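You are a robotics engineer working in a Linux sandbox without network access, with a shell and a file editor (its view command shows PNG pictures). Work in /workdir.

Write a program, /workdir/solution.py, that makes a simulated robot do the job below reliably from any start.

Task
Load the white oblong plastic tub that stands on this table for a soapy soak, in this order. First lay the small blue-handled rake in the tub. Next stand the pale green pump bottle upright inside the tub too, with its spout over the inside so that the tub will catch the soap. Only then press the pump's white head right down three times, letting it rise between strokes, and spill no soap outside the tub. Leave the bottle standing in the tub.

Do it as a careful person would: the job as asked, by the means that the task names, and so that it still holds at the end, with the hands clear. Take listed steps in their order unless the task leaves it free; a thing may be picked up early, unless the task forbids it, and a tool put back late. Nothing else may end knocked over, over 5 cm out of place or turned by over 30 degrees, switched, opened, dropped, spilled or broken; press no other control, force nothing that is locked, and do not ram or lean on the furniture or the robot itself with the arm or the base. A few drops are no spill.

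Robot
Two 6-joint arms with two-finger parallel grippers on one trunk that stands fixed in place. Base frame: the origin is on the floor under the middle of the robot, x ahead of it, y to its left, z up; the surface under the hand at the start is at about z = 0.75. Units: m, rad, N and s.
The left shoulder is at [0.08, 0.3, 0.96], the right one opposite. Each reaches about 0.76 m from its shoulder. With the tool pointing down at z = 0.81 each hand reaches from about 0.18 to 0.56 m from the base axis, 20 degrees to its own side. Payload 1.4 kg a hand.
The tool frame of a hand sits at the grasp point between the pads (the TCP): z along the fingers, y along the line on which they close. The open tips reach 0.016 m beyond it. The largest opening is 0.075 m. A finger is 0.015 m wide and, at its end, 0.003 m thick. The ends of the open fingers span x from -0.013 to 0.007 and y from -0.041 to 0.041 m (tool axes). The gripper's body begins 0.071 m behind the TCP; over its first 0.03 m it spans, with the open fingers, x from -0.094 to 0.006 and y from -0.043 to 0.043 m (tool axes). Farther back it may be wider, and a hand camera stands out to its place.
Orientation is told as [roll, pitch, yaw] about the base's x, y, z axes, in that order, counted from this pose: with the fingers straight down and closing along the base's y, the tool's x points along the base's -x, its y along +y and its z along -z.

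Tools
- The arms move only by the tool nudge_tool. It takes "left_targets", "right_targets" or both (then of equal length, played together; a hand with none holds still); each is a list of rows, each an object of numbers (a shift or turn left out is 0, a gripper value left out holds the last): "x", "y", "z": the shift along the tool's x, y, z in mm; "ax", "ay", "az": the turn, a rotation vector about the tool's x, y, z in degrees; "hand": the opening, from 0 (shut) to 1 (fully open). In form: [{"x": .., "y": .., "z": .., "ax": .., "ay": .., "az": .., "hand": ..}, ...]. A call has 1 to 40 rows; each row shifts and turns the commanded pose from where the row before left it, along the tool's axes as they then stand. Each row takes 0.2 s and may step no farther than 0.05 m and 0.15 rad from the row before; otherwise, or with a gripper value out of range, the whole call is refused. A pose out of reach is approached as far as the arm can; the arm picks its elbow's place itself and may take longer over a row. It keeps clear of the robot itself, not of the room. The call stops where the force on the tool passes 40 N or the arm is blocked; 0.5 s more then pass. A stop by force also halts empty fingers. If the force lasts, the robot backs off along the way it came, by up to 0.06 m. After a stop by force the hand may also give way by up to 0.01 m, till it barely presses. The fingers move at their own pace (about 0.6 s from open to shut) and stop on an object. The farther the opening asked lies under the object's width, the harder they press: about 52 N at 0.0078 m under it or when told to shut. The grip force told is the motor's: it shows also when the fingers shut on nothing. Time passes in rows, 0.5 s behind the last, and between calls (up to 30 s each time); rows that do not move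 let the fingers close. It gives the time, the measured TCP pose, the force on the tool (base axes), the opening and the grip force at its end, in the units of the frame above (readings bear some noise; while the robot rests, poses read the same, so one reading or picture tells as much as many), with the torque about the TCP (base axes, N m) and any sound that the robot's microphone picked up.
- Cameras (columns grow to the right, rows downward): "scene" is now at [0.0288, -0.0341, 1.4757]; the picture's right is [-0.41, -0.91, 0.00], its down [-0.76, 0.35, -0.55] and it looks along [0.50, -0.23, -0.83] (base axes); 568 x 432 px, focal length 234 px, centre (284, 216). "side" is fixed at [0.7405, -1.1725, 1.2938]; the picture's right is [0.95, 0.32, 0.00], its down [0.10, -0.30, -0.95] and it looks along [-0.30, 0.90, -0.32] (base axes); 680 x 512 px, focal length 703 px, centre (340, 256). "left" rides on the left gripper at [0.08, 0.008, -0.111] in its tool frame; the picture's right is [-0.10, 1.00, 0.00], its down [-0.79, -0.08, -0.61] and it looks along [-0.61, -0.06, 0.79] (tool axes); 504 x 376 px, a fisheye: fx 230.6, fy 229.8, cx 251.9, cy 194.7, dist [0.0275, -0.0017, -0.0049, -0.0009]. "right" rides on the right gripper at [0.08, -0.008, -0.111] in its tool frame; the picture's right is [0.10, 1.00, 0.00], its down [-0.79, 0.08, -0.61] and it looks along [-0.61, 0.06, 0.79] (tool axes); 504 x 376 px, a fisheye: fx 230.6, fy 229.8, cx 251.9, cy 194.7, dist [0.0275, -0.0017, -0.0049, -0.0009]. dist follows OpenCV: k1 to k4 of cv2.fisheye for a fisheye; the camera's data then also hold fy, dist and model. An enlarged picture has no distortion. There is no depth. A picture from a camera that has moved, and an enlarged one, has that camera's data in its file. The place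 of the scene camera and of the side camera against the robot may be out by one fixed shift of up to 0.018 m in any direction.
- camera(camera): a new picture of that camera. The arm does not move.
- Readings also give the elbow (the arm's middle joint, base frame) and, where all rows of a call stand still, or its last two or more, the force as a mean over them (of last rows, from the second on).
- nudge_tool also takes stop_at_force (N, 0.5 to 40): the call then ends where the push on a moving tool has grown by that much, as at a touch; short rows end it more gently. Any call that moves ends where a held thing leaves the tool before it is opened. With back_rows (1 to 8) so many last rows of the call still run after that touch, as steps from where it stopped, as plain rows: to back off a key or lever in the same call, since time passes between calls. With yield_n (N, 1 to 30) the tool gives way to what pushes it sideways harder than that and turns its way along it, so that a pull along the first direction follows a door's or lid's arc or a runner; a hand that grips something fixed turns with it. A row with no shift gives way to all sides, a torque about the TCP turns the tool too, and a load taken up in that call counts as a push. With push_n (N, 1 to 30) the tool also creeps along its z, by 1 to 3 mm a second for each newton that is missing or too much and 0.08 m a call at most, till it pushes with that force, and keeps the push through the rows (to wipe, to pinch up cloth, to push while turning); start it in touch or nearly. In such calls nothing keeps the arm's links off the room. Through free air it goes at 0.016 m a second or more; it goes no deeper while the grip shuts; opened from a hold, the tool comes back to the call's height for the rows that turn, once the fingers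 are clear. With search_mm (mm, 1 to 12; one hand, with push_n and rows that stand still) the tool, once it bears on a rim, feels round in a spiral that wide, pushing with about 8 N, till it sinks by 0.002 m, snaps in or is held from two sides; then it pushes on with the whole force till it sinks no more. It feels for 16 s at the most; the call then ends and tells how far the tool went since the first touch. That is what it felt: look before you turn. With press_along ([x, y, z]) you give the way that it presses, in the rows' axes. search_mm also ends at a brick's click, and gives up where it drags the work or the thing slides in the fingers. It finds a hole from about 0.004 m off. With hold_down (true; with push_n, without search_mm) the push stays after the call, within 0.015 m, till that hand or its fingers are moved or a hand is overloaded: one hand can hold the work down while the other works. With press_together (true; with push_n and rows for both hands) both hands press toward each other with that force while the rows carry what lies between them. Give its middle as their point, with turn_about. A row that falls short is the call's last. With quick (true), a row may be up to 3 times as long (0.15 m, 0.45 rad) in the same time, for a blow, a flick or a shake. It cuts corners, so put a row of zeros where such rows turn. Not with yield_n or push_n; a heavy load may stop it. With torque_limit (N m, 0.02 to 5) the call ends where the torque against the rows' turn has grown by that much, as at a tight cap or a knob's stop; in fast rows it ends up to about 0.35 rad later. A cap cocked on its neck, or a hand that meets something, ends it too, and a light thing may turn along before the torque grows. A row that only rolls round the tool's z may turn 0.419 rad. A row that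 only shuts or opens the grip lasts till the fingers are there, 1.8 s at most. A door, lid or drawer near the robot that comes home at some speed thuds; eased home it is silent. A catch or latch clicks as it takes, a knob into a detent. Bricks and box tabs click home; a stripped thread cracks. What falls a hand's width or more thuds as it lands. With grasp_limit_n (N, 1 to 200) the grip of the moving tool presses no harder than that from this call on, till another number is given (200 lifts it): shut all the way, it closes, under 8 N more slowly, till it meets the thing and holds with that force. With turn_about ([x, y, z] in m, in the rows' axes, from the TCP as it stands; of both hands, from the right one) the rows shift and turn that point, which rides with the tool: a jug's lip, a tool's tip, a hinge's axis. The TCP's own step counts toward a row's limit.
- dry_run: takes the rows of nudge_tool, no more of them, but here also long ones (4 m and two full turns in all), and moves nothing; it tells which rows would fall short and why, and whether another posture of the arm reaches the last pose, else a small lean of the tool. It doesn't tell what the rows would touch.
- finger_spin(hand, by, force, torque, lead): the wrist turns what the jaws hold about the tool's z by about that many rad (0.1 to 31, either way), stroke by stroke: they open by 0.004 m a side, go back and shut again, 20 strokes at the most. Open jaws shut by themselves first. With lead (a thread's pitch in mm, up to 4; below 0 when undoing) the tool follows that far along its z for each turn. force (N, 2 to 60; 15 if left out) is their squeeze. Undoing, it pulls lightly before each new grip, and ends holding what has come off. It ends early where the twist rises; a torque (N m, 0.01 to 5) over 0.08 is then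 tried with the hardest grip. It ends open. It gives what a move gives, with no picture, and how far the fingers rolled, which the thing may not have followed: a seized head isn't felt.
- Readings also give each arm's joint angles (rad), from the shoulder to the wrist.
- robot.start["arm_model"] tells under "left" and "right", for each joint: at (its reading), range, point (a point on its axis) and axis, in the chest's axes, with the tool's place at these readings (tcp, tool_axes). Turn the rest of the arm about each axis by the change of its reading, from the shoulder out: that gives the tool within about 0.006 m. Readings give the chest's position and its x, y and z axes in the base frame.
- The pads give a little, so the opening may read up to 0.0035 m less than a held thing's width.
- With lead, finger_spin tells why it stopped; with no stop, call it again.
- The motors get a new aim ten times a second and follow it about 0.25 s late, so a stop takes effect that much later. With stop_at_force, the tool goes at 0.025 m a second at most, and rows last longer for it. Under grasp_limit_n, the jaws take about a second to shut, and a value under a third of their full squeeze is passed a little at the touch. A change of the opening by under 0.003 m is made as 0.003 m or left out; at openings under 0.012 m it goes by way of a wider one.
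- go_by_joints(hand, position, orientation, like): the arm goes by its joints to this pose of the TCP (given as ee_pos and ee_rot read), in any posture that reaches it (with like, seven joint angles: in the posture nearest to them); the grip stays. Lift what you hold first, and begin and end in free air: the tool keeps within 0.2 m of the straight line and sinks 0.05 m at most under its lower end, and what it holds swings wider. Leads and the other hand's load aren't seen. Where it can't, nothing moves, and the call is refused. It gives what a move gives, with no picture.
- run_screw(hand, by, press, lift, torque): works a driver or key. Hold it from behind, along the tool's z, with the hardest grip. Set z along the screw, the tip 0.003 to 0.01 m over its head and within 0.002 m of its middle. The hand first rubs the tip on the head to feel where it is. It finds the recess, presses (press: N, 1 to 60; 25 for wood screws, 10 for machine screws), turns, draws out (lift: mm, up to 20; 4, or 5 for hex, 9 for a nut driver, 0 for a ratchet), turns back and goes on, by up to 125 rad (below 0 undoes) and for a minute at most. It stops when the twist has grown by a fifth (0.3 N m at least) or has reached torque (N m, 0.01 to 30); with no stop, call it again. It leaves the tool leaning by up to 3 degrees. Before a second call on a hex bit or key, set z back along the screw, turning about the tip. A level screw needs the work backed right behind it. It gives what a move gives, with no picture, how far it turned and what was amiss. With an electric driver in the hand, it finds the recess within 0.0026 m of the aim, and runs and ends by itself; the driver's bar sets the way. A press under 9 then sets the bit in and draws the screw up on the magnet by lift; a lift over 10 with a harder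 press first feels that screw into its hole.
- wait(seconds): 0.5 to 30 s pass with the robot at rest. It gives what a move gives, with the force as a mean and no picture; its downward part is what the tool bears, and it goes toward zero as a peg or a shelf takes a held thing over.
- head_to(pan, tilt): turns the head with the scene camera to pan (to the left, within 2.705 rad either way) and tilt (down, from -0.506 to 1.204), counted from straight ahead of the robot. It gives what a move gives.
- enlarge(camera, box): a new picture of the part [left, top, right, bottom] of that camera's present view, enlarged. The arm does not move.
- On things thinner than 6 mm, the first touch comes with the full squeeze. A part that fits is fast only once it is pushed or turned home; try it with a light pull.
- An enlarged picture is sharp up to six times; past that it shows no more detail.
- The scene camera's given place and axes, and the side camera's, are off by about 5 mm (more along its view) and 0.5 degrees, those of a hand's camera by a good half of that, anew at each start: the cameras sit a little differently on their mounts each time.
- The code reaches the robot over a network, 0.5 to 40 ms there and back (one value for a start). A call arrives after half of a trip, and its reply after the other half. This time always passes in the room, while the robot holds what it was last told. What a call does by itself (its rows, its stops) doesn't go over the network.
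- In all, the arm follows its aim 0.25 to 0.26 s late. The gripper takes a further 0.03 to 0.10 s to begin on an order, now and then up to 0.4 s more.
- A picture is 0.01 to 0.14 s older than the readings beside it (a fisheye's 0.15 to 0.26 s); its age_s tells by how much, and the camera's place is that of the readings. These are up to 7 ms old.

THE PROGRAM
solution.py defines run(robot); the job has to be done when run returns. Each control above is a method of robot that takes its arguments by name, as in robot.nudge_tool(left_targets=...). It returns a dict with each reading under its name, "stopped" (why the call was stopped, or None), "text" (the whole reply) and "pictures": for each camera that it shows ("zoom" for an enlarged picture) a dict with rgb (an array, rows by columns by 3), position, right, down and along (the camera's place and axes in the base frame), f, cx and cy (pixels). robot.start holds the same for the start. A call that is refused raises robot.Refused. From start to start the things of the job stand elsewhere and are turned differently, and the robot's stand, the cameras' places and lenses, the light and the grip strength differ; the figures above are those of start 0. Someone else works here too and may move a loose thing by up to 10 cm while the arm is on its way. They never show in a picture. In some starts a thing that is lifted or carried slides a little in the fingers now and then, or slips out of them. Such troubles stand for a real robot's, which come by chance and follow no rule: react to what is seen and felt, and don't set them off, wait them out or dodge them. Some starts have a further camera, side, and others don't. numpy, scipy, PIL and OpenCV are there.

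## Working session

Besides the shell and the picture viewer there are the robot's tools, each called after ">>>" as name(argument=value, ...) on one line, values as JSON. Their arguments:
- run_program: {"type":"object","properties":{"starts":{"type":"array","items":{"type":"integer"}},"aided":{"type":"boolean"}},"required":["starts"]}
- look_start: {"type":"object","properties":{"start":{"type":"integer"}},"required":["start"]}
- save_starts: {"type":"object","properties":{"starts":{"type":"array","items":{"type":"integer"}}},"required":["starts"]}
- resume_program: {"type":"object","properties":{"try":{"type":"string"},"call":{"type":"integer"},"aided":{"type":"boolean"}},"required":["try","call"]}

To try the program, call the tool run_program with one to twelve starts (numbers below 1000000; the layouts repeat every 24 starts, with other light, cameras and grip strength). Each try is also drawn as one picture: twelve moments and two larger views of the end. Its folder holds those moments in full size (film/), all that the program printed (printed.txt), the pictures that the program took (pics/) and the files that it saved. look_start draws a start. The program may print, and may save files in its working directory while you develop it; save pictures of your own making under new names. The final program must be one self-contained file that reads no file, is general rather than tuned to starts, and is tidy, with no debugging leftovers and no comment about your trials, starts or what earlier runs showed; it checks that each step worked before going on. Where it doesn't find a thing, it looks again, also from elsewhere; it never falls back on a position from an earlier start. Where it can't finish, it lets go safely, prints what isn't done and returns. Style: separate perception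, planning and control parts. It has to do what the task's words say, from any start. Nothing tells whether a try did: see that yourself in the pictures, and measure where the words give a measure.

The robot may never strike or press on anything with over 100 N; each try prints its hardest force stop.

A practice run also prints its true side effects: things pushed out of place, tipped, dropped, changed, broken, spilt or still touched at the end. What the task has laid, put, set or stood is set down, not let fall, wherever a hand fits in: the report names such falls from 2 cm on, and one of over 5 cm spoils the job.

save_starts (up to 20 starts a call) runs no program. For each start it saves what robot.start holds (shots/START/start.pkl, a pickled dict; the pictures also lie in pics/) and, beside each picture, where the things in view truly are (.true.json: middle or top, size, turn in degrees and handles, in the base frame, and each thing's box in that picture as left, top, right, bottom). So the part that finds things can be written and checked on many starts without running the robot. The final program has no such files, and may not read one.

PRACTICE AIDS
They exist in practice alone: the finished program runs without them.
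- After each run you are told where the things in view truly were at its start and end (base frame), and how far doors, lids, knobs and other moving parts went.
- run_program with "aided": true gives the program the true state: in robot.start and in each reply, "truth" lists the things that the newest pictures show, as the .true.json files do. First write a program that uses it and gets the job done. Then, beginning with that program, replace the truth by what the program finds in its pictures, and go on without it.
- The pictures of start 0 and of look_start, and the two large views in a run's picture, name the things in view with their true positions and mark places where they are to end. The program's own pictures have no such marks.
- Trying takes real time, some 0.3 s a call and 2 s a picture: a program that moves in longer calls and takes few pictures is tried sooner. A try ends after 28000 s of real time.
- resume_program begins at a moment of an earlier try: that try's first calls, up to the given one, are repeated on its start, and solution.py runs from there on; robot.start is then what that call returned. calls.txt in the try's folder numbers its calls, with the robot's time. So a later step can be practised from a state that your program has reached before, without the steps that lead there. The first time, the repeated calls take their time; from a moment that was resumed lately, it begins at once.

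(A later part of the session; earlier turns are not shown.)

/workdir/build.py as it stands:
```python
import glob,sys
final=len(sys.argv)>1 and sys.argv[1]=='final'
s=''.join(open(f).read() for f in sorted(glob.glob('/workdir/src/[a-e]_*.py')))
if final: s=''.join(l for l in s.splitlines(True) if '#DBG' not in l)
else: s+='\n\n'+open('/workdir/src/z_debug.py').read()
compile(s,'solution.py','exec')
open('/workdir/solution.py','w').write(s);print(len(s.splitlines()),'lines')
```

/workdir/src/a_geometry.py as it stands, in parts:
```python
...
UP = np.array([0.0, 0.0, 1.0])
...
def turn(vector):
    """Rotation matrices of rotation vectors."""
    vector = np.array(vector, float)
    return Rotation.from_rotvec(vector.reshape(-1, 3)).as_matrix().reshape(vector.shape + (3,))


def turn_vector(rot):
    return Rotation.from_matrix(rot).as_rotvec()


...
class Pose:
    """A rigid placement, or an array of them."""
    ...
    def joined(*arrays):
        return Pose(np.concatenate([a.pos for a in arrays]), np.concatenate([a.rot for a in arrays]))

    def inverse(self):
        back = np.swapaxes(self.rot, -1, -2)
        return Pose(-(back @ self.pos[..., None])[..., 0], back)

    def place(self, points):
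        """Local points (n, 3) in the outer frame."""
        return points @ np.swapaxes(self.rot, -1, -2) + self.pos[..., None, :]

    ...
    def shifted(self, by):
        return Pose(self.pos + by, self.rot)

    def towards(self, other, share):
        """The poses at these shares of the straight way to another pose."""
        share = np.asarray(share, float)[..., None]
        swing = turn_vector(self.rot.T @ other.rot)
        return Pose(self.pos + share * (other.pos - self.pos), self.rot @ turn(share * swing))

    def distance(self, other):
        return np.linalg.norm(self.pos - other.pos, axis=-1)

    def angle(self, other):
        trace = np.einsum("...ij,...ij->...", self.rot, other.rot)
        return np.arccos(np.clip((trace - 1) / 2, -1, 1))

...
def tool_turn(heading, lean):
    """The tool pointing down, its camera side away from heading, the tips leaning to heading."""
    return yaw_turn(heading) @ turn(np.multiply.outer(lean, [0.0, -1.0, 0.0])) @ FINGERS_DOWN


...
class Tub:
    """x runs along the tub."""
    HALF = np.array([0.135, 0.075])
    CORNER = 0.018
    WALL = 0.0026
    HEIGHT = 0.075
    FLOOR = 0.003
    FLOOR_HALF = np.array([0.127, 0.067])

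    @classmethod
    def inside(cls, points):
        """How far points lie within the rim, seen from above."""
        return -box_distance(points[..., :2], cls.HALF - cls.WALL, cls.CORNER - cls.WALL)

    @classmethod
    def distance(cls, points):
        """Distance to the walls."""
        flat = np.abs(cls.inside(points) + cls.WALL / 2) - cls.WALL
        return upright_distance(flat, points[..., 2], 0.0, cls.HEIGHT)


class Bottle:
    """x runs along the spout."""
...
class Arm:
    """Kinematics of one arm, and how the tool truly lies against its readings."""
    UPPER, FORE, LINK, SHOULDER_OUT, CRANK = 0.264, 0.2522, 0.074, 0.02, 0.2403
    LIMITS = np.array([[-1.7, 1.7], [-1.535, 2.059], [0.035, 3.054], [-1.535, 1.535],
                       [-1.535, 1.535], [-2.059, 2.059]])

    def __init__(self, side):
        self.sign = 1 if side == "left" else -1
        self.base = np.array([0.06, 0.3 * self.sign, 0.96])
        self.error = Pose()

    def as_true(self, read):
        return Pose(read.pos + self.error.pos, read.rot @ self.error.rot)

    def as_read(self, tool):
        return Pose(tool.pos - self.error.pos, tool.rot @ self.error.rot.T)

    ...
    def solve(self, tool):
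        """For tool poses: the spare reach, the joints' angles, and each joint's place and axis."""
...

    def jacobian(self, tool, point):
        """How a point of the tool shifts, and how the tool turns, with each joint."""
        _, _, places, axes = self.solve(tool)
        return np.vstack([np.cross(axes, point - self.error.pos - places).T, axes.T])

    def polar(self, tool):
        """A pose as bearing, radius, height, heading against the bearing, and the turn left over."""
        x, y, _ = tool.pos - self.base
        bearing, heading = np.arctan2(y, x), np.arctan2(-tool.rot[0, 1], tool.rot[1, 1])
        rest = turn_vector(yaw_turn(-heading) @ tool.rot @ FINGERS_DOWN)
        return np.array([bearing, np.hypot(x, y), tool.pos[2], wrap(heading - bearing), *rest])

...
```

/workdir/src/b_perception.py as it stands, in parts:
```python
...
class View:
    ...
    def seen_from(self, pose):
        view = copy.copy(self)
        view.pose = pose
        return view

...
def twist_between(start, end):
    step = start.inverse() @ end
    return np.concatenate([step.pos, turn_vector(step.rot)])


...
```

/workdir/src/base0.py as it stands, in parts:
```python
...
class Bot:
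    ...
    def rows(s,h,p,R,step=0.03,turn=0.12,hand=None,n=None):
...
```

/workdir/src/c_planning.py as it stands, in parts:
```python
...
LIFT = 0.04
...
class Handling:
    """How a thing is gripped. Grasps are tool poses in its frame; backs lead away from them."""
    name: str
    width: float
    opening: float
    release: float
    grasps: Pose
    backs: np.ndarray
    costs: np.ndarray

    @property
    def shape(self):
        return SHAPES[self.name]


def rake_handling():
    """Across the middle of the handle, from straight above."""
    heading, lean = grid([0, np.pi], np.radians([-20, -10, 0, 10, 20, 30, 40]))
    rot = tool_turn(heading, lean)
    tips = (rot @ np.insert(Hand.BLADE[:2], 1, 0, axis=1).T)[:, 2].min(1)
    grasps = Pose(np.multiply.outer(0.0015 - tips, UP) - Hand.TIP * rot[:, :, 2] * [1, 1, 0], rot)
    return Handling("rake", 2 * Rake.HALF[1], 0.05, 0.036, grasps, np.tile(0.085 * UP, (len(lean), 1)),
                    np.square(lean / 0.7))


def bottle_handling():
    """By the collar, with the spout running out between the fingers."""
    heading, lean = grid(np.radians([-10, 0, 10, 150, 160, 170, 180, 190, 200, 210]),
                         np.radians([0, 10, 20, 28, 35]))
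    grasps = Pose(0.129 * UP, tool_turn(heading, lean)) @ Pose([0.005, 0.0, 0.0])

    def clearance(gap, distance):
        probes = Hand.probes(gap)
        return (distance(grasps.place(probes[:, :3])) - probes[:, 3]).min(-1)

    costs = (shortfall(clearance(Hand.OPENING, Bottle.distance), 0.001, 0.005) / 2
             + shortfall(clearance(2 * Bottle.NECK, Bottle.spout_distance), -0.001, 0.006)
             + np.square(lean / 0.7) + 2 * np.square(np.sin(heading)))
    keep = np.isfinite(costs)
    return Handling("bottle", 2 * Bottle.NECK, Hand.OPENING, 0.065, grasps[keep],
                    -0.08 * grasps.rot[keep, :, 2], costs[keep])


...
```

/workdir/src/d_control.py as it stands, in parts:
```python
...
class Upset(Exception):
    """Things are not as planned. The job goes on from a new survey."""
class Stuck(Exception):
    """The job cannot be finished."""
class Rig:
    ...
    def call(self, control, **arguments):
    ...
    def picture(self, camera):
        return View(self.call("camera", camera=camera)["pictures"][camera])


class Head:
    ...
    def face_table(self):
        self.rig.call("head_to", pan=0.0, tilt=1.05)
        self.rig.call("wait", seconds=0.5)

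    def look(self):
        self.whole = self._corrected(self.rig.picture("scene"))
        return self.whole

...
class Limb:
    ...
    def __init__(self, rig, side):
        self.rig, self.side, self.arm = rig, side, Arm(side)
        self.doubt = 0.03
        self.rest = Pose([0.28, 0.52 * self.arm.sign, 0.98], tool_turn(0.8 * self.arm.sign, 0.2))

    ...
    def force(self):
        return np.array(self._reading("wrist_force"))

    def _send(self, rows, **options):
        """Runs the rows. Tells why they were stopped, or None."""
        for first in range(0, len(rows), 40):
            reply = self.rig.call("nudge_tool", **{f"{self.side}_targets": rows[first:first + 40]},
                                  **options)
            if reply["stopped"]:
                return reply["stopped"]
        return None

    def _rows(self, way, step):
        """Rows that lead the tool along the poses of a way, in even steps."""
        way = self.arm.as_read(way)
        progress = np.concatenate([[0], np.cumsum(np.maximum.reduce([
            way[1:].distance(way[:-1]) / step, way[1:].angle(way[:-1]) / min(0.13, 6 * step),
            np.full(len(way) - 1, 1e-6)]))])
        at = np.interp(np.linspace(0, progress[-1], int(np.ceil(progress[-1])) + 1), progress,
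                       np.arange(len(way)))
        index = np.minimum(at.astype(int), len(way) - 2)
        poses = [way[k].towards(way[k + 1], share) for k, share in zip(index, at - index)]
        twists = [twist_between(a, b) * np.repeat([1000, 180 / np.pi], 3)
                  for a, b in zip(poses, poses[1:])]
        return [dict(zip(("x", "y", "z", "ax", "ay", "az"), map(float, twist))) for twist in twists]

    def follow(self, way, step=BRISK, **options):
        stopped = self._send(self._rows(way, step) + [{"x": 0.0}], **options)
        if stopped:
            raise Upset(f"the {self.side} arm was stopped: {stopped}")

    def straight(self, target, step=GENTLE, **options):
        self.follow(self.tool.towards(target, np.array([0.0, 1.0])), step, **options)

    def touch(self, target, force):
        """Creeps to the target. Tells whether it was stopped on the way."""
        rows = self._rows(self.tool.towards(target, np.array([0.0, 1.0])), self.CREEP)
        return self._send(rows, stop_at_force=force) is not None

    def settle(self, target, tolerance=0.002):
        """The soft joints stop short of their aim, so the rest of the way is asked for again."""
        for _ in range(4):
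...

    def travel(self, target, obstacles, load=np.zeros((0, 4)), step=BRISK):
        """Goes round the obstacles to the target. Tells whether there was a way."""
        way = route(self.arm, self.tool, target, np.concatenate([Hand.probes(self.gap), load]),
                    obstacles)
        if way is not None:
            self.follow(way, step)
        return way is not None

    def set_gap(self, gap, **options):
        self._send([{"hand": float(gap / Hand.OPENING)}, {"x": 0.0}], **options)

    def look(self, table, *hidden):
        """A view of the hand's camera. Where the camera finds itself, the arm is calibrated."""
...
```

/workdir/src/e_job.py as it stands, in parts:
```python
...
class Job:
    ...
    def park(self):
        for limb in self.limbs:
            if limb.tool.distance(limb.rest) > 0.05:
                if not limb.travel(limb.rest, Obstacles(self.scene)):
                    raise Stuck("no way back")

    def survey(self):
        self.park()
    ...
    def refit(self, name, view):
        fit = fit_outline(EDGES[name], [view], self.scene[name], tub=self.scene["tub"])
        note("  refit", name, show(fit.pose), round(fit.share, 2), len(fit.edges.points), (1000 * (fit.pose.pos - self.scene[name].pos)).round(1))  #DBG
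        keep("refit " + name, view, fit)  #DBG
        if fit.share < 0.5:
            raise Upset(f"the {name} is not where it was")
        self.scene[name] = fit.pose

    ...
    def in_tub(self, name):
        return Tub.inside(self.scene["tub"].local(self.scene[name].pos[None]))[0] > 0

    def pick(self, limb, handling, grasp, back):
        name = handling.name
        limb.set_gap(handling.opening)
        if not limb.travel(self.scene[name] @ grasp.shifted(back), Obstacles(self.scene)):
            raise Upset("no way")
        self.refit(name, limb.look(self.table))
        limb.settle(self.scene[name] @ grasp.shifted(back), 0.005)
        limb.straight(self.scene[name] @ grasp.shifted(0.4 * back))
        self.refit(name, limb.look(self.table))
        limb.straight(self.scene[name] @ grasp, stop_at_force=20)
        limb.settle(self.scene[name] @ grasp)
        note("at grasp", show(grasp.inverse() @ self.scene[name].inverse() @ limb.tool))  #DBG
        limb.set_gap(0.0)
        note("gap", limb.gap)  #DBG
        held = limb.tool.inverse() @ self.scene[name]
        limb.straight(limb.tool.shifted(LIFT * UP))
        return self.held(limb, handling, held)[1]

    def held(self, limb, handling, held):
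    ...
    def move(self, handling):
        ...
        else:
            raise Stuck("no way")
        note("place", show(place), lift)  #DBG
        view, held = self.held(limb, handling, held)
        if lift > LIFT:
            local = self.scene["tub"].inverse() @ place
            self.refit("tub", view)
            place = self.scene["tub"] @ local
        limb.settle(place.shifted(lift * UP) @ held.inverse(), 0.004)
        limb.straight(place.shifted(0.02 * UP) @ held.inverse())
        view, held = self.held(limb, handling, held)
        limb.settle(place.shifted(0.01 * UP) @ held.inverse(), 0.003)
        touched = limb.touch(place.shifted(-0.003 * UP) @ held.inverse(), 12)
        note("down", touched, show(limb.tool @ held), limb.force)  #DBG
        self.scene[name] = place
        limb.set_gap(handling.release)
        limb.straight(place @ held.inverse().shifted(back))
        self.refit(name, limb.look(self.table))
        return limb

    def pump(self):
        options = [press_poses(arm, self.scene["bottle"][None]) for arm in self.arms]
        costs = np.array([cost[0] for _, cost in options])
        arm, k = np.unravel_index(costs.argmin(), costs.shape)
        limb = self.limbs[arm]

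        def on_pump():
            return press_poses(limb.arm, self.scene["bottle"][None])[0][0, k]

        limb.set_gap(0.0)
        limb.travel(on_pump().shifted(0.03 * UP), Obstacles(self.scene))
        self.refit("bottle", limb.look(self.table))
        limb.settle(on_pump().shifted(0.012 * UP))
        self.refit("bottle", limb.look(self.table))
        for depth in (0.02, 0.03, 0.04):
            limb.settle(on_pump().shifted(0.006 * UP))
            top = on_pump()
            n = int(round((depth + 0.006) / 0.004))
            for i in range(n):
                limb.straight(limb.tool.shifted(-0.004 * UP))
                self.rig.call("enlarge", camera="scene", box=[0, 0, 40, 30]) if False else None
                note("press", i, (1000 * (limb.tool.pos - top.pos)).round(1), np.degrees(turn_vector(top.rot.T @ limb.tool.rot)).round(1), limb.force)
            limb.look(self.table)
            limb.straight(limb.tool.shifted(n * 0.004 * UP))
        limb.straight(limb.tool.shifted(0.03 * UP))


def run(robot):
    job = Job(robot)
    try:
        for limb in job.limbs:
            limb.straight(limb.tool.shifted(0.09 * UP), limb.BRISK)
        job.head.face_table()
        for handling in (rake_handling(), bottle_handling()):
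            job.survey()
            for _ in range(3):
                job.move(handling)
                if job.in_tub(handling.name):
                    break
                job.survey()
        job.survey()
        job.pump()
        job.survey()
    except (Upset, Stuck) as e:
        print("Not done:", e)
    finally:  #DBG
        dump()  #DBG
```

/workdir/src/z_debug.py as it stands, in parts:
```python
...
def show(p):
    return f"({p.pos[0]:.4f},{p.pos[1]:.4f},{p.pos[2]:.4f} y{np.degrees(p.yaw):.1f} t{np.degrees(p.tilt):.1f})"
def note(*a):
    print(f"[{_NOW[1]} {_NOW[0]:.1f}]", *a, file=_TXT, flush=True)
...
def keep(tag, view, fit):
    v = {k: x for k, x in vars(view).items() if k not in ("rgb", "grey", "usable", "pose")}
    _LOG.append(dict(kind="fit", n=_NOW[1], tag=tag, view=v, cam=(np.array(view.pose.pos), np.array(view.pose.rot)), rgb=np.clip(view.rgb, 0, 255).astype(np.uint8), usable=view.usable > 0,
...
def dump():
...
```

View /workdir/v/a.png

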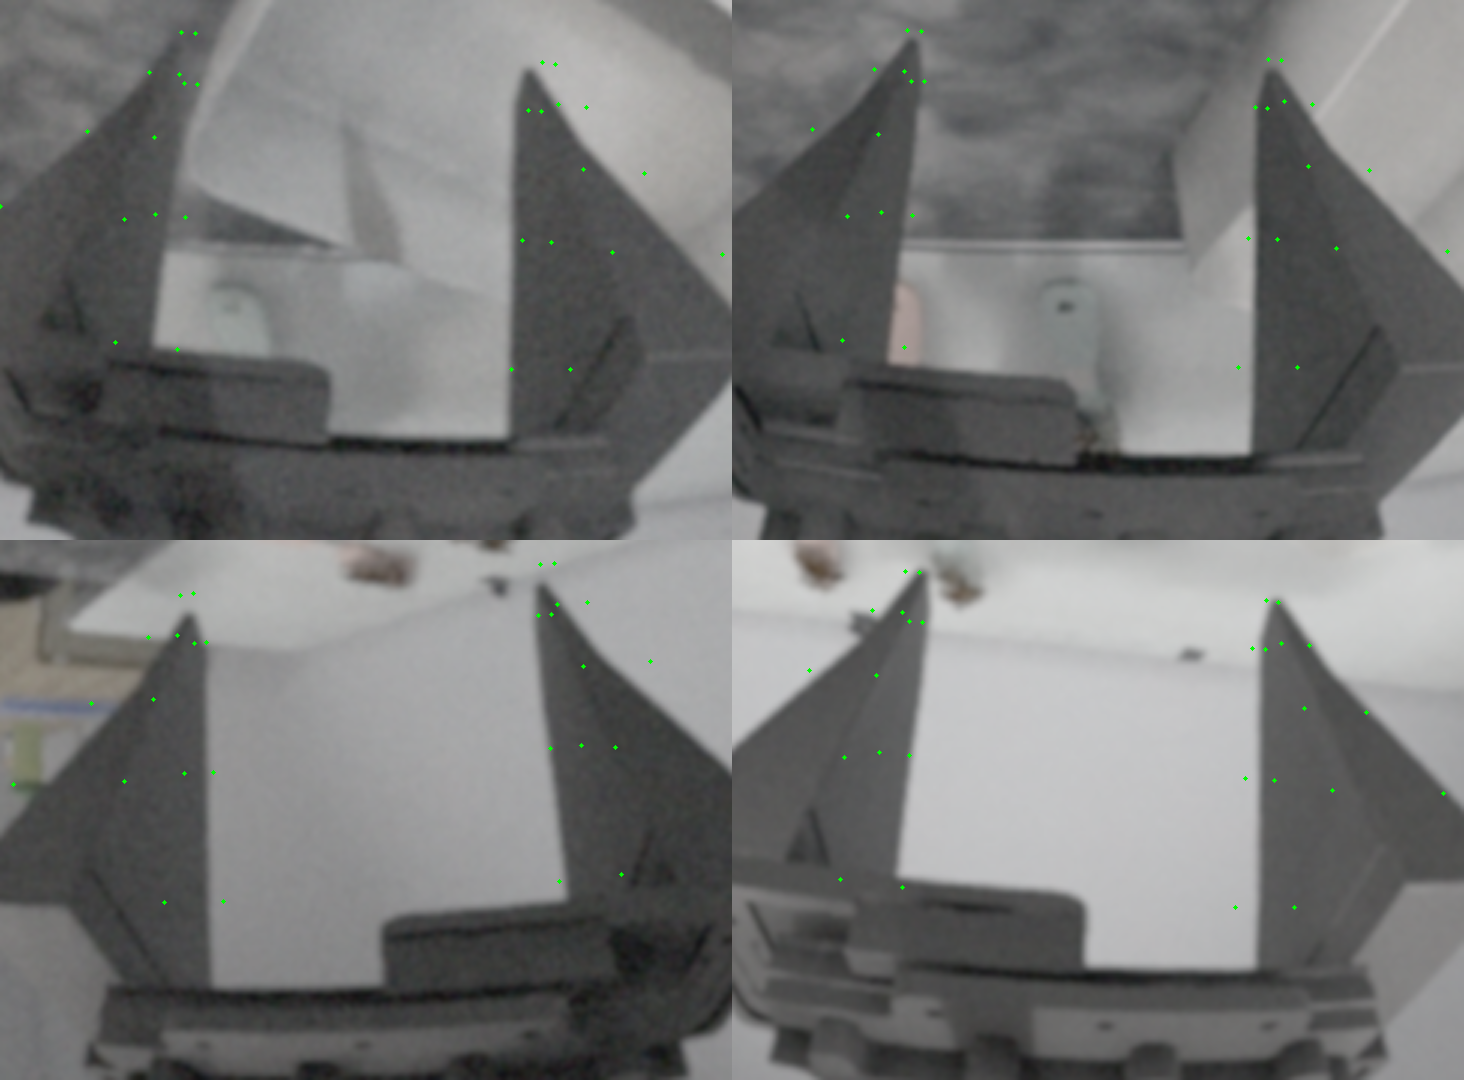

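```bash
cd /workdir; python - <<'E'
p='src/a_geometry.py';s=open(p).read()
a=s.index("    def jacobian(self");b=s.index("    def polar(self")
s=s[:a]+'''    def braced(self, tool, force):
        """What to command so that the soft joints hold the tool there under an upward force."""
        _, _, places, axes = self.solve(tool)
        read = self.as_read(tool)
        shifts = np.cross(axes, read.pos[..., None, :] - places)
        give = np.asarray(force)[..., None, None] * shifts[..., 2:] / self.STIFFNESS[:, None]
        return Pose(read.pos - np.sum(give * shifts, -2), turn(-np.sum(give * axes, -2)) @ read.rot)

'''+s[b:]
s=s.replace('''                       [-1.535, 1.535], [-2.059, 2.059]])
''','''                       [-1.535, 1.535], [-2.059, 2.059]])
    STIFFNESS = np.array([80.0, 80.0, 80.0, 10.0, 10.0, 10.0])
''')
s=s.replace("    FLOOR = 0.003\n","    FLOOR = 0.004\n")
open(p,'w').write(s)

p='src/c_planning.py';s=open(p).read()
s=s.replace("    release: float\n","    release: float\n    weight: float\n")
s=s.replace('''0.05, 0.036, grasps, np.tile(0.085 * UP, (len(lean), 1)),
                    np.square(lean / 0.7))''','''0.05, 0.036, 0.2, grasps,
                    np.tile(0.085 * UP, (len(lean), 1)), np.square(lean / 0.7))''')
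s=s.replace("Hand.OPENING, 0.065, grasps[keep]","Hand.OPENING, 0.065, 3.0, grasps[keep]")
open(p,'w').write(s)

p='src/d_control.py';s=open(p).read()
a=s.index("    def _send(self");b=s.index("    def travel(self")
s=s[:a]+'''    def _send(self, rows, **options):
        for first in range(0, len(rows), 40):
            reply = self.rig.call("nudge_tool", **{f"{self.side}_targets": rows[first:first + 40]},
                                  **options)
            if reply["stopped"]:
                self.aim = self.read
                raise Upset(f"the {self.side} arm was stopped: {reply['stopped']}")

    def _command(self, aims, step, **options):
        """Leads the commanded pose through the aims in even steps."""
        aims = Pose.joined(self.aim[None], aims)
        progress = np.concatenate([[0], np.cumsum(np.maximum.reduce([
            aims[1:].distance(aims[:-1]) / step, aims[1:].angle(aims[:-1]) / min(0.13, 6 * step),
            np.full(len(aims) - 1, 1e-6)]))])
        at = np.interp(np.linspace(0, progress[-1], int(np.ceil(progress[-1])) + 1), progress,
                       np.arange(len(aims)))
        index = np.minimum(at.astype(int), len(aims) - 2)
        poses = [aims[k].towards(aims[k + 1], share) for k, share in zip(index, at - index)]
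        twists = [twist_between(a, b) * np.repeat([1000, 180 / np.pi], 3)
                  for a, b in zip(poses, poses[1:])]
        self.aim = aims[-1]
        self._send([dict(zip(("x", "y", "z", "ax", "ay", "az"), map(float, twist)))
                    for twist in (*twists, np.zeros(6))], **options)

    def straight(self, target, step=GENTLE, push=0.0, **options):
        """Goes to the target, and pushes down there with that force."""
        self._command(self.arm.braced(target, push - self.load)[None], step, **options)

    def settle(self, target, tolerance=0.0025, **options):
        """Goes to the target. The joints' friction stops them short, so the rest is added."""
        self.straight(target, **options)
        for _ in range(3):
            tool = self.tool
            if tool.distance(target) < tolerance and tool.angle(target) < 8 * tolerance:
                break
            self._command((self.aim @ tool.inverse() @ target)[None], self.GENTLE)

'''+s[b:]
s=s.replace("            self.follow(way, step)\n","            self._command(self.arm.braced(way[1:], -self.load), step)\n")
s=s.replace("        self.doubt = 0.03\n","        self.aim, self.load, self.doubt = self.read, 0.0, 0.03\n")
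open(p,'w').write(s)

p='src/e_job.py';s=open(p).read()
s=s.replace('''                    raise Stuck("no way back")
''','''                    raise Stuck("no way back")
                note("parked", (1000 * (limb.read.pos - limb.aim.pos)).round(1))  #DBG
''')
s=s.replace('''        limb.settle(self.scene[name] @ grasp.shifted(back), 0.005)
        limb.straight(self.scene[name] @ grasp.shifted(0.4 * back))
        self.refit(name, limb.look(self.table))
        limb.straight(self.scene[name] @ grasp, stop_at_force=20)
        limb.settle(self.scene[name] @ grasp)
''','''        limb.straight(self.scene[name] @ grasp.shifted(back))
        limb.straight(self.scene[name] @ grasp.shifted(0.4 * back))
        self.refit(name, limb.look(self.table))
        limb.settle(self.scene[name] @ grasp, stop_at_force=20)
''')
s=s.replace('''        limb.straight(limb.tool.shifted(LIFT * UP))
''','''        limb.load = handling.weight
        limb.settle(limb.tool.shifted(LIFT * UP), 0.008)
''')
s=s.replace('''        limb.settle(place.shifted(0.01 * UP) @ held.inverse(), 0.003)
        touched = limb.touch(place.shifted(-0.003 * UP) @ held.inverse(), 12)
        note("down", touched, show(limb.tool @ held), limb.force)  #DBG
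''','''        note("low", show(limb.tool @ held), limb.force)  #DBG
        limb.load = 0.0
        limb.straight(place @ held.inverse(), limb.CREEP, push=5.0, stop_at_force=20)
        note("down", show(limb.tool @ held), limb.force)  #DBG
''')
s=s.replace("        limb.settle(place.shifted(lift * UP) @ held.inverse(), 0.004)\n","        limb.straight(place.shifted(lift * UP) @ held.inverse())\n")
a=s.index("        limb.settle(on_pump().shifted(0.012");b=s.index("def run(robot)")
s=s[:a]+'''        while self.strokes < 3:
            limb.settle(on_pump().shifted(0.012 * UP), 0.003)
            self.refit("bottle", limb.look(self.table))
            top = on_pump()
            for push in (14.0, 19.0, 24.0, 29.0):
                before = limb.tool.pos[2]
                limb.straight(top.shifted(-Bottle.STROKE * UP), limb.CREEP, push)
                note("press", push, (1000 * (limb.tool.pos - top.pos)).round(1), np.degrees(turn_vector(top.rot.T @ limb.tool.rot)).round(1), limb.force)  #DBG
                if before - limb.tool.pos[2] < 0.0015:
                    break
            limb.look(self.table)  #DBG
            self.strokes += 1
        limb.straight(on_pump().shifted(0.035 * UP))


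def run(robot):
    job = Job(robot)
    try:
        for limb in job.limbs:
            limb.straight(limb.tool.shifted(0.09 * UP), limb.BRISK)
            limb.straight(Pose([0.4, 0.3 * limb.arm.sign, 1.0], tool_turn(0.0, 0.9)), limb.BRISK)
            view = job.rig.picture(limb.side)
            keep("fingers " + limb.side, view.seen_from(limb.read.inverse() @ view.pose), None)  #DBG
        job.head.face_table()
        for _ in range(10):
            try:
                job.survey()
                if not job.in_tub("rake"):
                    job.move(rake_handling())
                elif not job.in_tub("bottle"):
                    job.move(bottle_handling())
                elif job.strokes < 3:
                    job.pump()
                else:
                    break
            except Upset as e:
                note("UPSET", e)
                print("upset", e)
                for limb in job.limbs:
                    if limb.tool.distance(limb.rest) > 0.05:
                        limb.look(job.table)
                        job.rig.picture("scene")
                        limb.load = 0
                        if limb.gap < 0.01:
                            limb.set_gap(0.04)
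                        limb.straight(limb.tool.shifted(0.05 * UP))
    except Stuck as e:
        print("Not done:", e)
    finally:  #DBG
        dump()  #DBG
'''
open(p,'w').write(s)
E
python build.py
```

```text
1508 lines
```

>>> run_program(starts=[0,2,3,4,6,7], aided=true)

```text
start 0: the program ran to its end; ended at 211 s after 158 calls; force stops 0; side effects: soap tipped; soap on the floor; soak tub was pushed out of place; soap was dropped, not set down; refill pump bottle was let fall 81 cm into its place; picture: runs/007_start0/film.png
truly, at the start (base frame, m): brush-cleaning rake middle [0.431, 0.147, 0.757], turned 34.0 degrees; soaking tub top [0.48, -0.223, 0.753], turned -36.0 degrees; refill pump bottle middle [0.492, -0.005, 0.813], turned -69.0 degrees; refill bottle's pump middle [0.482, -0.009, 0.909], slid to -0.0 (shut 0.0, open 0.013); soaking tub middle [0.48, -0.223, 0.787], turned -36.0 degrees; sponge middle [0.65, 0.35, 0.766]; top left table drawer middle [0.506, 0.386, 0.619], slid to 0.0 (shut 0.0, open 0.344); old toothbrush middle [0.66, 0.115, 0.758], turned -10.0 degrees; top right table drawer middle [0.506, -0.494, 0.619], slid to 0.0 (shut 0.0, open 0.344); lilac hairbrush middle [0.706, 0.26, 0.764], turned 3.0 degrees; centre table drawer middle [0.506, -0.055, 0.618], slid to 0.0 (shut 0.0, open 0.344); hair dryer plug middle [0.678, 0.575, 0.791], turned -90.0 degrees; plastic cup middle [0.805, 0.35, 0.8], turned -90.0 degrees; mint hairbrush middle [0.776, -0.398, 0.764], turned 6.0 degrees; flat hair tangle middle [0.817, -0.395, 0.782]
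truly, at the end (base frame, m): brush-cleaning rake middle [0.498, -0.305, 0.761], turned 2.0 degrees; soaking tub top [0.462, -0.3, 0.753], turned -10.0 degrees; refill pump bottle middle [0.201, -0.51, 0.046], turned -51.0 degrees; refill bottle's pump middle [0.127, -0.569, 0.063], slid to -0.0 (shut 0.0, open 0.013); old toothbrush middle [0.66, 0.115, 0.758], turned -10.0 degrees; soaking tub middle [0.462, -0.3, 0.787], turned -10.0 degrees; centre table drawer middle [0.506, -0.055, 0.618], slid to 0.0 (shut 0.0, open 0.344); top right table drawer middle [0.506, -0.494, 0.619], slid to -0.0 (shut 0.0, open 0.344)
truly, parts that move: refill bottle's pump slides from 0 (shut) to 13 (open) mm: -0 at the start, -0 to -0 on the way, -0 at the end; top left table drawer slides from 0 (shut) to 344 (open) mm: 0 at the start, 0 to 0 on the way, 0 at the end; top right table drawer slides from 0 (shut) to 344 (open) mm: 0 at the start, 0 to 0 on the way, -0 at the end; centre table drawer slides from 0 (shut) to 344 (open) mm: 0 at the start, 0 to 0 on the way, 0 at the end; middle left table drawer slides from 0 (shut) to 344 (open) mm: 0 at the start, 0 to 0 on the way, 0 at the end; middle right table drawer slides from 0 (shut) to 344 (open) mm: 0 at the start, 0 to 0 on the way, 0 at the end
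upset the tub is not where it was
upset the bottle is not where it was
upset the bottle is not where it was
upset the bottle is not where it was
upset the bottle is not where it was
upset the bottle is not where it was
upset the bottle is not where it was
upset the bottle is not where it was
upset the bottle is not where it was

start 2: the program ran to its end; ended at 187 s after 146 calls; force stops 0; side effects: none; picture: runs/007_start2/film.png
truly, at the start (base frame, m): brush-cleaning rake middle [0.421, 0.188, 0.757], turned -179.0 degrees; soaking tub top [0.466, -0.207, 0.753], turned -116.0 degrees; refill pump bottle middle [0.444, 0.052, 0.813], turned 166.0 degrees; refill bottle's pump middle [0.447, 0.063, 0.909], slid to -0.0 (shut 0.0, open 0.013); soaking tub middle [0.466, -0.207, 0.787], turned -116.0 degrees; sponge middle [0.6, 0.4, 0.766]; old toothbrush middle [0.61, 0.165, 0.758], turned -10.0 degrees; lilac hairbrush middle [0.656, 0.31, 0.764], turned 3.0 degrees; top left table drawer middle [0.456, 0.436, 0.619], slid to 0.0 (shut 0.0, open 0.344); top right table drawer middle [0.456, -0.444, 0.619], slid to 0.0 (shut 0.0, open 0.344); mint hairbrush middle [0.726, -0.348, 0.764], turned 6.0 degrees; plastic cup middle [0.755, 0.4, 0.8], turned -90.0 degrees; flat hair tangle middle [0.767, -0.345, 0.782]; centre table drawer middle [0.456, -0.005, 0.618], slid to 0.0 (shut 0.0, open 0.344); pink hairbrush middle [0.729, -0.468, 0.764], turned -5.0 degrees; hair dryer plug middle [0.628, 0.625, 0.791], turned -90.0 degrees
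truly, at the end (base frame, m): brush-cleaning rake middle [0.48, -0.169, 0.761], turned 64.0 degrees; soaking tub top [0.466, -0.207, 0.753], turned -116.0 degrees; refill pump bottle middle [0.422, -0.276, 0.817], turned 155.0 degrees; refill bottle's pump middle [0.426, -0.266, 0.913], slid to -0.0 (shut 0.0, open 0.013); top right table drawer middle [0.456, -0.444, 0.619], slid to 0.0 (shut 0.0, open 0.344); soaking tub middle [0.466, -0.207, 0.787], turned -116.0 degrees; top left table drawer middle [0.456, 0.436, 0.619], slid to 0.0 (shut 0.0, open 0.344); sponge middle [0.6, 0.4, 0.766]; hair dryer plug middle [0.628, 0.625, 0.791], turned -90.0 degrees
truly, parts that move: refill bottle's pump slides from 0 (shut) to 13 (open) mm: -0 at the start, -0 to 13 on the way, -0 at the end; top left table drawer slides from 0 (shut) to 344 (open) mm: 0 at the start, 0 to 0 on the way, 0 at the end; top right table drawer slides from 0 (shut) to 344 (open) mm: 0 at the start, 0 to 0 on the way, 0 at the end; centre table drawer slides from 0 (shut) to 344 (open) mm: 0 at the start, 0 to 0 on the way, 0 at the end; middle left table drawer slides from 0 (shut) to 344 (open) mm: 0 at the start, 0 to 0 on the way, 0 at the end; table cupboard door turns from 0 (shut) to 105 (open) degrees: 0 at the start, 0 to 0 on the way, 0 at the end; middle right table drawer slides from 0 (shut) to 344 (open) mm: 0 at the start, 0 to 0 on the way, 0 at the end
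upset the bottle is not where it was

start 3: the program ran to its end; ended at 188 s after 141 calls; force stops 0; side effects: hair rake on the floor; hair rake was dropped, not set down; picture: runs/007_start3/film.png
truly, at the start (base frame, m): brush-cleaning rake middle [0.399, 0.31, 0.757], turned 151.0 degrees; soaking tub top [0.437, -0.144, 0.753], turned -22.0 degrees; refill pump bottle middle [0.451, 0.112, 0.813], turned -172.0 degrees; refill bottle's pump middle [0.45, 0.123, 0.909], slid to -0.0 (shut 0.0, open 0.013); soaking tub middle [0.437, -0.144, 0.787], turned -22.0 degrees; old toothbrush middle [0.61, 0.215, 0.758], turned -10.0 degrees; sponge middle [0.6, 0.45, 0.766]; top right table drawer middle [0.456, -0.394, 0.619], slid to 0.0 (shut 0.0, open 0.344); lilac hairbrush middle [0.656, 0.36, 0.764], turned 3.0 degrees; top left table drawer middle [0.456, 0.486, 0.619], slid to 0.0 (shut 0.0, open 0.344); mint hairbrush middle [0.726, -0.298, 0.764], turned 6.0 degrees; centre table drawer middle [0.456, 0.045, 0.618], slid to 0.0 (shut 0.0, open 0.344); flat hair tangle middle [0.767, -0.295, 0.782]; pink hairbrush middle [0.729, -0.418, 0.764], turned -5.0 degrees; plastic cup middle [0.755, 0.45, 0.8], turned -90.0 degrees; long hair tangle middle [0.774, -0.417, 0.782]
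truly, at the end (base frame, m): brush-cleaning rake middle [-0.056, 0.437, 0.006], turned 4.0 degrees; soaking tub top [0.437, -0.144, 0.753], turned -22.0 degrees; refill pump bottle middle [0.451, 0.112, 0.813], turned -172.0 degrees; refill bottle's pump middle [0.45, 0.123, 0.909], slid to -0.0 (shut 0.0, open 0.013); old toothbrush middle [0.61, 0.215, 0.758], turned -10.0 degrees; sponge middle [0.6, 0.45, 0.766]; lilac hairbrush middle [0.656, 0.36, 0.764], turned 3.0 degrees; top left table drawer middle [0.456, 0.486, 0.619], slid to 0.0 (shut 0.0, open 0.344); centre table drawer middle [0.456, 0.045, 0.618], slid to 0.0 (shut 0.0, open 0.344); plastic cup middle [0.755, 0.45, 0.8], turned -90.0 degrees; top right table drawer middle [0.456, -0.394, 0.619], slid to 0.0 (shut 0.0, open 0.344)
truly, parts that move: refill bottle's pump slides from 0 (shut) to 13 (open) mm: -0 at the start, -0 to -0 on the way, -0 at the end; top right table drawer slides from 0 (shut) to 344 (open) mm: 0 at the start, 0 to 0 on the way, 0 at the end; top left table drawer slides from 0 (shut) to 344 (open) mm: 0 at the start, 0 to 0 on the way, 0 at the end; centre table drawer slides from 0 (shut) to 344 (open) mm: 0 at the start, 0 to 0 on the way, 0 at the end; middle left table drawer slides from 0 (shut) to 344 (open) mm: 0 at the start, 0 to 0 on the way, 0 at the end
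upset the tub is not where it was
upset the rake is not where it was
upset the rake is not where it was
upset the rake is not where it was
upset the rake is not where it was
upset the rake is not where it was
upset the rake is not where it was
upset the rake is not where it was
upset the rake is not where it was
upset the rake is not where it was

start 4: the program ran to its end; ended at 167 s after 128 calls; force stops 0; side effects: none; picture: runs/007_start4/film.png
truly, at the start (base frame, m): brush-cleaning rake middle [0.357, 0.262, 0.757], turned 5.0 degrees; soaking tub top [0.441, -0.205, 0.753], turned -178.0 degrees; refill pump bottle middle [0.465, 0.052, 0.813], turned 172.0 degrees; refill bottle's pump middle [0.467, 0.063, 0.909], slid to -0.0 (shut 0.0, open 0.013); soaking tub middle [0.441, -0.205, 0.787], turned -178.0 degrees; old toothbrush middle [0.61, 0.215, 0.758], turned -10.0 degrees; sponge middle [0.6, 0.45, 0.766]; top right table drawer middle [0.456, -0.394, 0.619], slid to 0.0 (shut 0.0, open 0.344); lilac hairbrush middle [0.656, 0.36, 0.764], turned 3.0 degrees; top left table drawer middle [0.456, 0.486, 0.619], slid to 0.0 (shut 0.0, open 0.344); mint hairbrush middle [0.726, -0.298, 0.764], turned 6.0 degrees; centre table drawer middle [0.456, 0.045, 0.618], slid to 0.0 (shut 0.0, open 0.344); flat hair tangle middle [0.767, -0.295, 0.782]; pink hairbrush middle [0.729, -0.418, 0.764], turned -5.0 degrees; plastic cup middle [0.755, 0.45, 0.8], turned -90.0 degrees; long hair tangle middle [0.774, -0.417, 0.782]
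truly, at the end (base frame, m): brush-cleaning rake middle [0.472, -0.202, 0.761], turned 2.0 degrees; soaking tub top [0.44, -0.203, 0.753], turned -178.0 degrees; refill pump bottle middle [0.338, -0.209, 0.817], turned 90.0 degrees; refill bottle's pump middle [0.35, -0.209, 0.913], slid to -0.0 (shut 0.0, open 0.013); sponge middle [0.6, 0.45, 0.766]; top left table drawer middle [0.456, 0.486, 0.619], slid to 0.0 (shut 0.0, open 0.344); soaking tub middle [0.44, -0.203, 0.787], turned -178.0 degrees; top right table drawer middle [0.456, -0.394, 0.619], slid to 0.0 (shut 0.0, open 0.344); hair dryer plug middle [0.628, 0.675, 0.791], turned -90.0 degrees
truly, parts that move: refill bottle's pump slides from 0 (shut) to 13 (open) mm: -0 at the start, -0 to 13 on the way, -0 at the end; top right table drawer slides from 0 (shut) to 344 (open) mm: 0 at the start, 0 to 0 on the way, 0 at the end; top left table drawer slides from 0 (shut) to 344 (open) mm: 0 at the start, 0 to 0 on the way, 0 at the end; centre table drawer slides from 0 (shut) to 344 (open) mm: 0 at the start, 0 to 0 on the way, 0 at the end; middle left table drawer slides from 0 (shut) to 344 (open) mm: 0 at the start, 0 to 0 on the way, 0 at the end; table cupboard door turns from 0 (shut) to 105 (open) degrees: 0 at the start, 0 to 0 on the way, 0 at the end; middle right table drawer slides from 0 (shut) to 344 (open) mm: 0 at the start, 0 to 0 on the way, 0 at the end

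start 6: the program ran to its end; ended at 201 s after 156 calls; force stops 0; side effects: none; picture: runs/007_start6/film.png
truly, at the start (base frame, m): brush-cleaning rake middle [0.469, 0.31, 0.757], turned 68.0 degrees; soaking tub top [0.483, -0.128, 0.753], turned -145.0 degrees; refill pump bottle middle [0.47, 0.155, 0.813], turned -1.0 degrees; refill bottle's pump middle [0.47, 0.144, 0.909], slid to -0.0 (shut 0.0, open 0.013); soaking tub middle [0.483, -0.128, 0.787], turned -145.0 degrees; old toothbrush middle [0.66, 0.215, 0.758], turned -10.0 degrees; top right table drawer middle [0.506, -0.394, 0.619], slid to 0.0 (shut 0.0, open 0.344); sponge middle [0.65, 0.45, 0.766]; top left table drawer middle [0.506, 0.486, 0.619], slid to 0.0 (shut 0.0, open 0.344); lilac hairbrush middle [0.706, 0.36, 0.764], turned 3.0 degrees; centre table drawer middle [0.506, 0.045, 0.618], slid to 0.0 (shut 0.0, open 0.344); mint hairbrush middle [0.776, -0.298, 0.764], turned 6.0 degrees; pink hairbrush middle [0.779, -0.418, 0.764], turned -5.0 degrees; flat hair tangle middle [0.817, -0.295, 0.782]; plastic cup middle [0.805, 0.45, 0.8], turned -90.0 degrees
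truly, at the end (base frame, m): brush-cleaning rake middle [0.503, -0.108, 0.761], turned 47.0 degrees; soaking tub top [0.483, -0.128, 0.753], turned -145.0 degrees; refill pump bottle middle [0.394, -0.173, 0.817], turned 125.0 degrees; refill bottle's pump middle [0.404, -0.167, 0.913], slid to -0.0 (shut 0.0, open 0.013); top left table drawer middle [0.506, 0.486, 0.619], slid to 0.0 (shut 0.0, open 0.344); sponge middle [0.65, 0.45, 0.766]; top right table drawer middle [0.506, -0.394, 0.619], slid to 0.0 (shut 0.0, open 0.344)
truly, parts that move: refill bottle's pump slides from 0 (shut) to 13 (open) mm: -0 at the start, -0 to 13 on the way, -0 at the end; top right table drawer slides from 0 (shut) to 344 (open) mm: 0 at the start, 0 to 0 on the way, 0 at the end; top left table drawer slides from 0 (shut) to 344 (open) mm: 0 at the start, 0 to 0 on the way, 0 at the end; centre table drawer slides from 0 (shut) to 344 (open) mm: 0 at the start, 0 to 0 on the way, 0 at the end; middle left table drawer slides from 0 (shut) to 344 (open) mm: 0 at the start, 0 to 0 on the way, 0 at the end; table cupboard door turns from 0 (shut) to 105 (open) degrees: 0 at the start, 0 to 0 on the way, 0 at the end; middle right table drawer slides from 0 (shut) to 344 (open) mm: 0 at the start, 0 to 0 on the way, 0 at the end

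start 7: the program ran to its end; ended at 214 s after 164 calls; force stops 0; side effects: none; picture: runs/007_start7/film.png
truly, at the start (base frame, m): brush-cleaning rake middle [0.402, 0.214, 0.757], turned -49.0 degrees; soaking tub top [0.495, -0.188, 0.753], turned 7.0 degrees; refill pump bottle middle [0.485, 0.032, 0.813], turned -150.0 degrees; refill bottle's pump middle [0.479, 0.042, 0.909], slid to -0.0 (shut 0.0, open 0.013); soaking tub middle [0.495, -0.188, 0.787], turned 7.0 degrees; sponge middle [0.65, 0.4, 0.766]; old toothbrush middle [0.66, 0.165, 0.758], turned -10.0 degrees; top left table drawer middle [0.506, 0.436, 0.619], slid to 0.0 (shut 0.0, open 0.344); top right table drawer middle [0.506, -0.444, 0.619], slid to 0.0 (shut 0.0, open 0.344); lilac hairbrush middle [0.706, 0.31, 0.764], turned 3.0 degrees; centre table drawer middle [0.506, -0.005, 0.618], slid to 0.0 (shut 0.0, open 0.344); mint hairbrush middle [0.776, -0.348, 0.764], turned 6.0 degrees; plastic cup middle [0.805, 0.4, 0.8], turned -90.0 degrees; flat hair tangle middle [0.817, -0.345, 0.782]; hair dryer plug middle [0.678, 0.625, 0.791], turned -90.0 degrees; pink hairbrush middle [0.779, -0.468, 0.764], turned -5.0 degrees
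truly, at the end (base frame, m): brush-cleaning rake middle [0.526, -0.188, 0.761], turned -172.0 degrees; soaking tub top [0.495, -0.188, 0.753], turned 8.0 degrees; refill pump bottle middle [0.395, -0.206, 0.817], turned 97.0 degrees; refill bottle's pump middle [0.406, -0.204, 0.913], slid to -0.0 (shut 0.0, open 0.013); top right table drawer middle [0.506, -0.444, 0.619], slid to 0.0 (shut 0.0, open 0.344); top left table drawer middle [0.506, 0.436, 0.619], slid to 0.0 (shut 0.0, open 0.344); sponge middle [0.65, 0.4, 0.766]
truly, parts that move: refill bottle's pump slides from 0 (shut) to 13 (open) mm: -0 at the start, -0 to 13 on the way, -0 at the end; top left table drawer slides from 0 (shut) to 344 (open) mm: 0 at the start, 0 to 0 on the way, 0 at the end; top right table drawer slides from 0 (shut) to 344 (open) mm: 0 at the start, 0 to 0 on the way, 0 at the end; centre table drawer slides from 0 (shut) to 344 (open) mm: 0 at the start, 0 to 0 on the way, 0 at the end; middle left table drawer slides from 0 (shut) to 344 (open) mm: 0 at the start, 0 to 0 on the way, 0 at the end; middle right table drawer slides from 0 (shut) to 344 (open) mm: 0 at the start, 0 to 0 on the way, 0 at the end
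```

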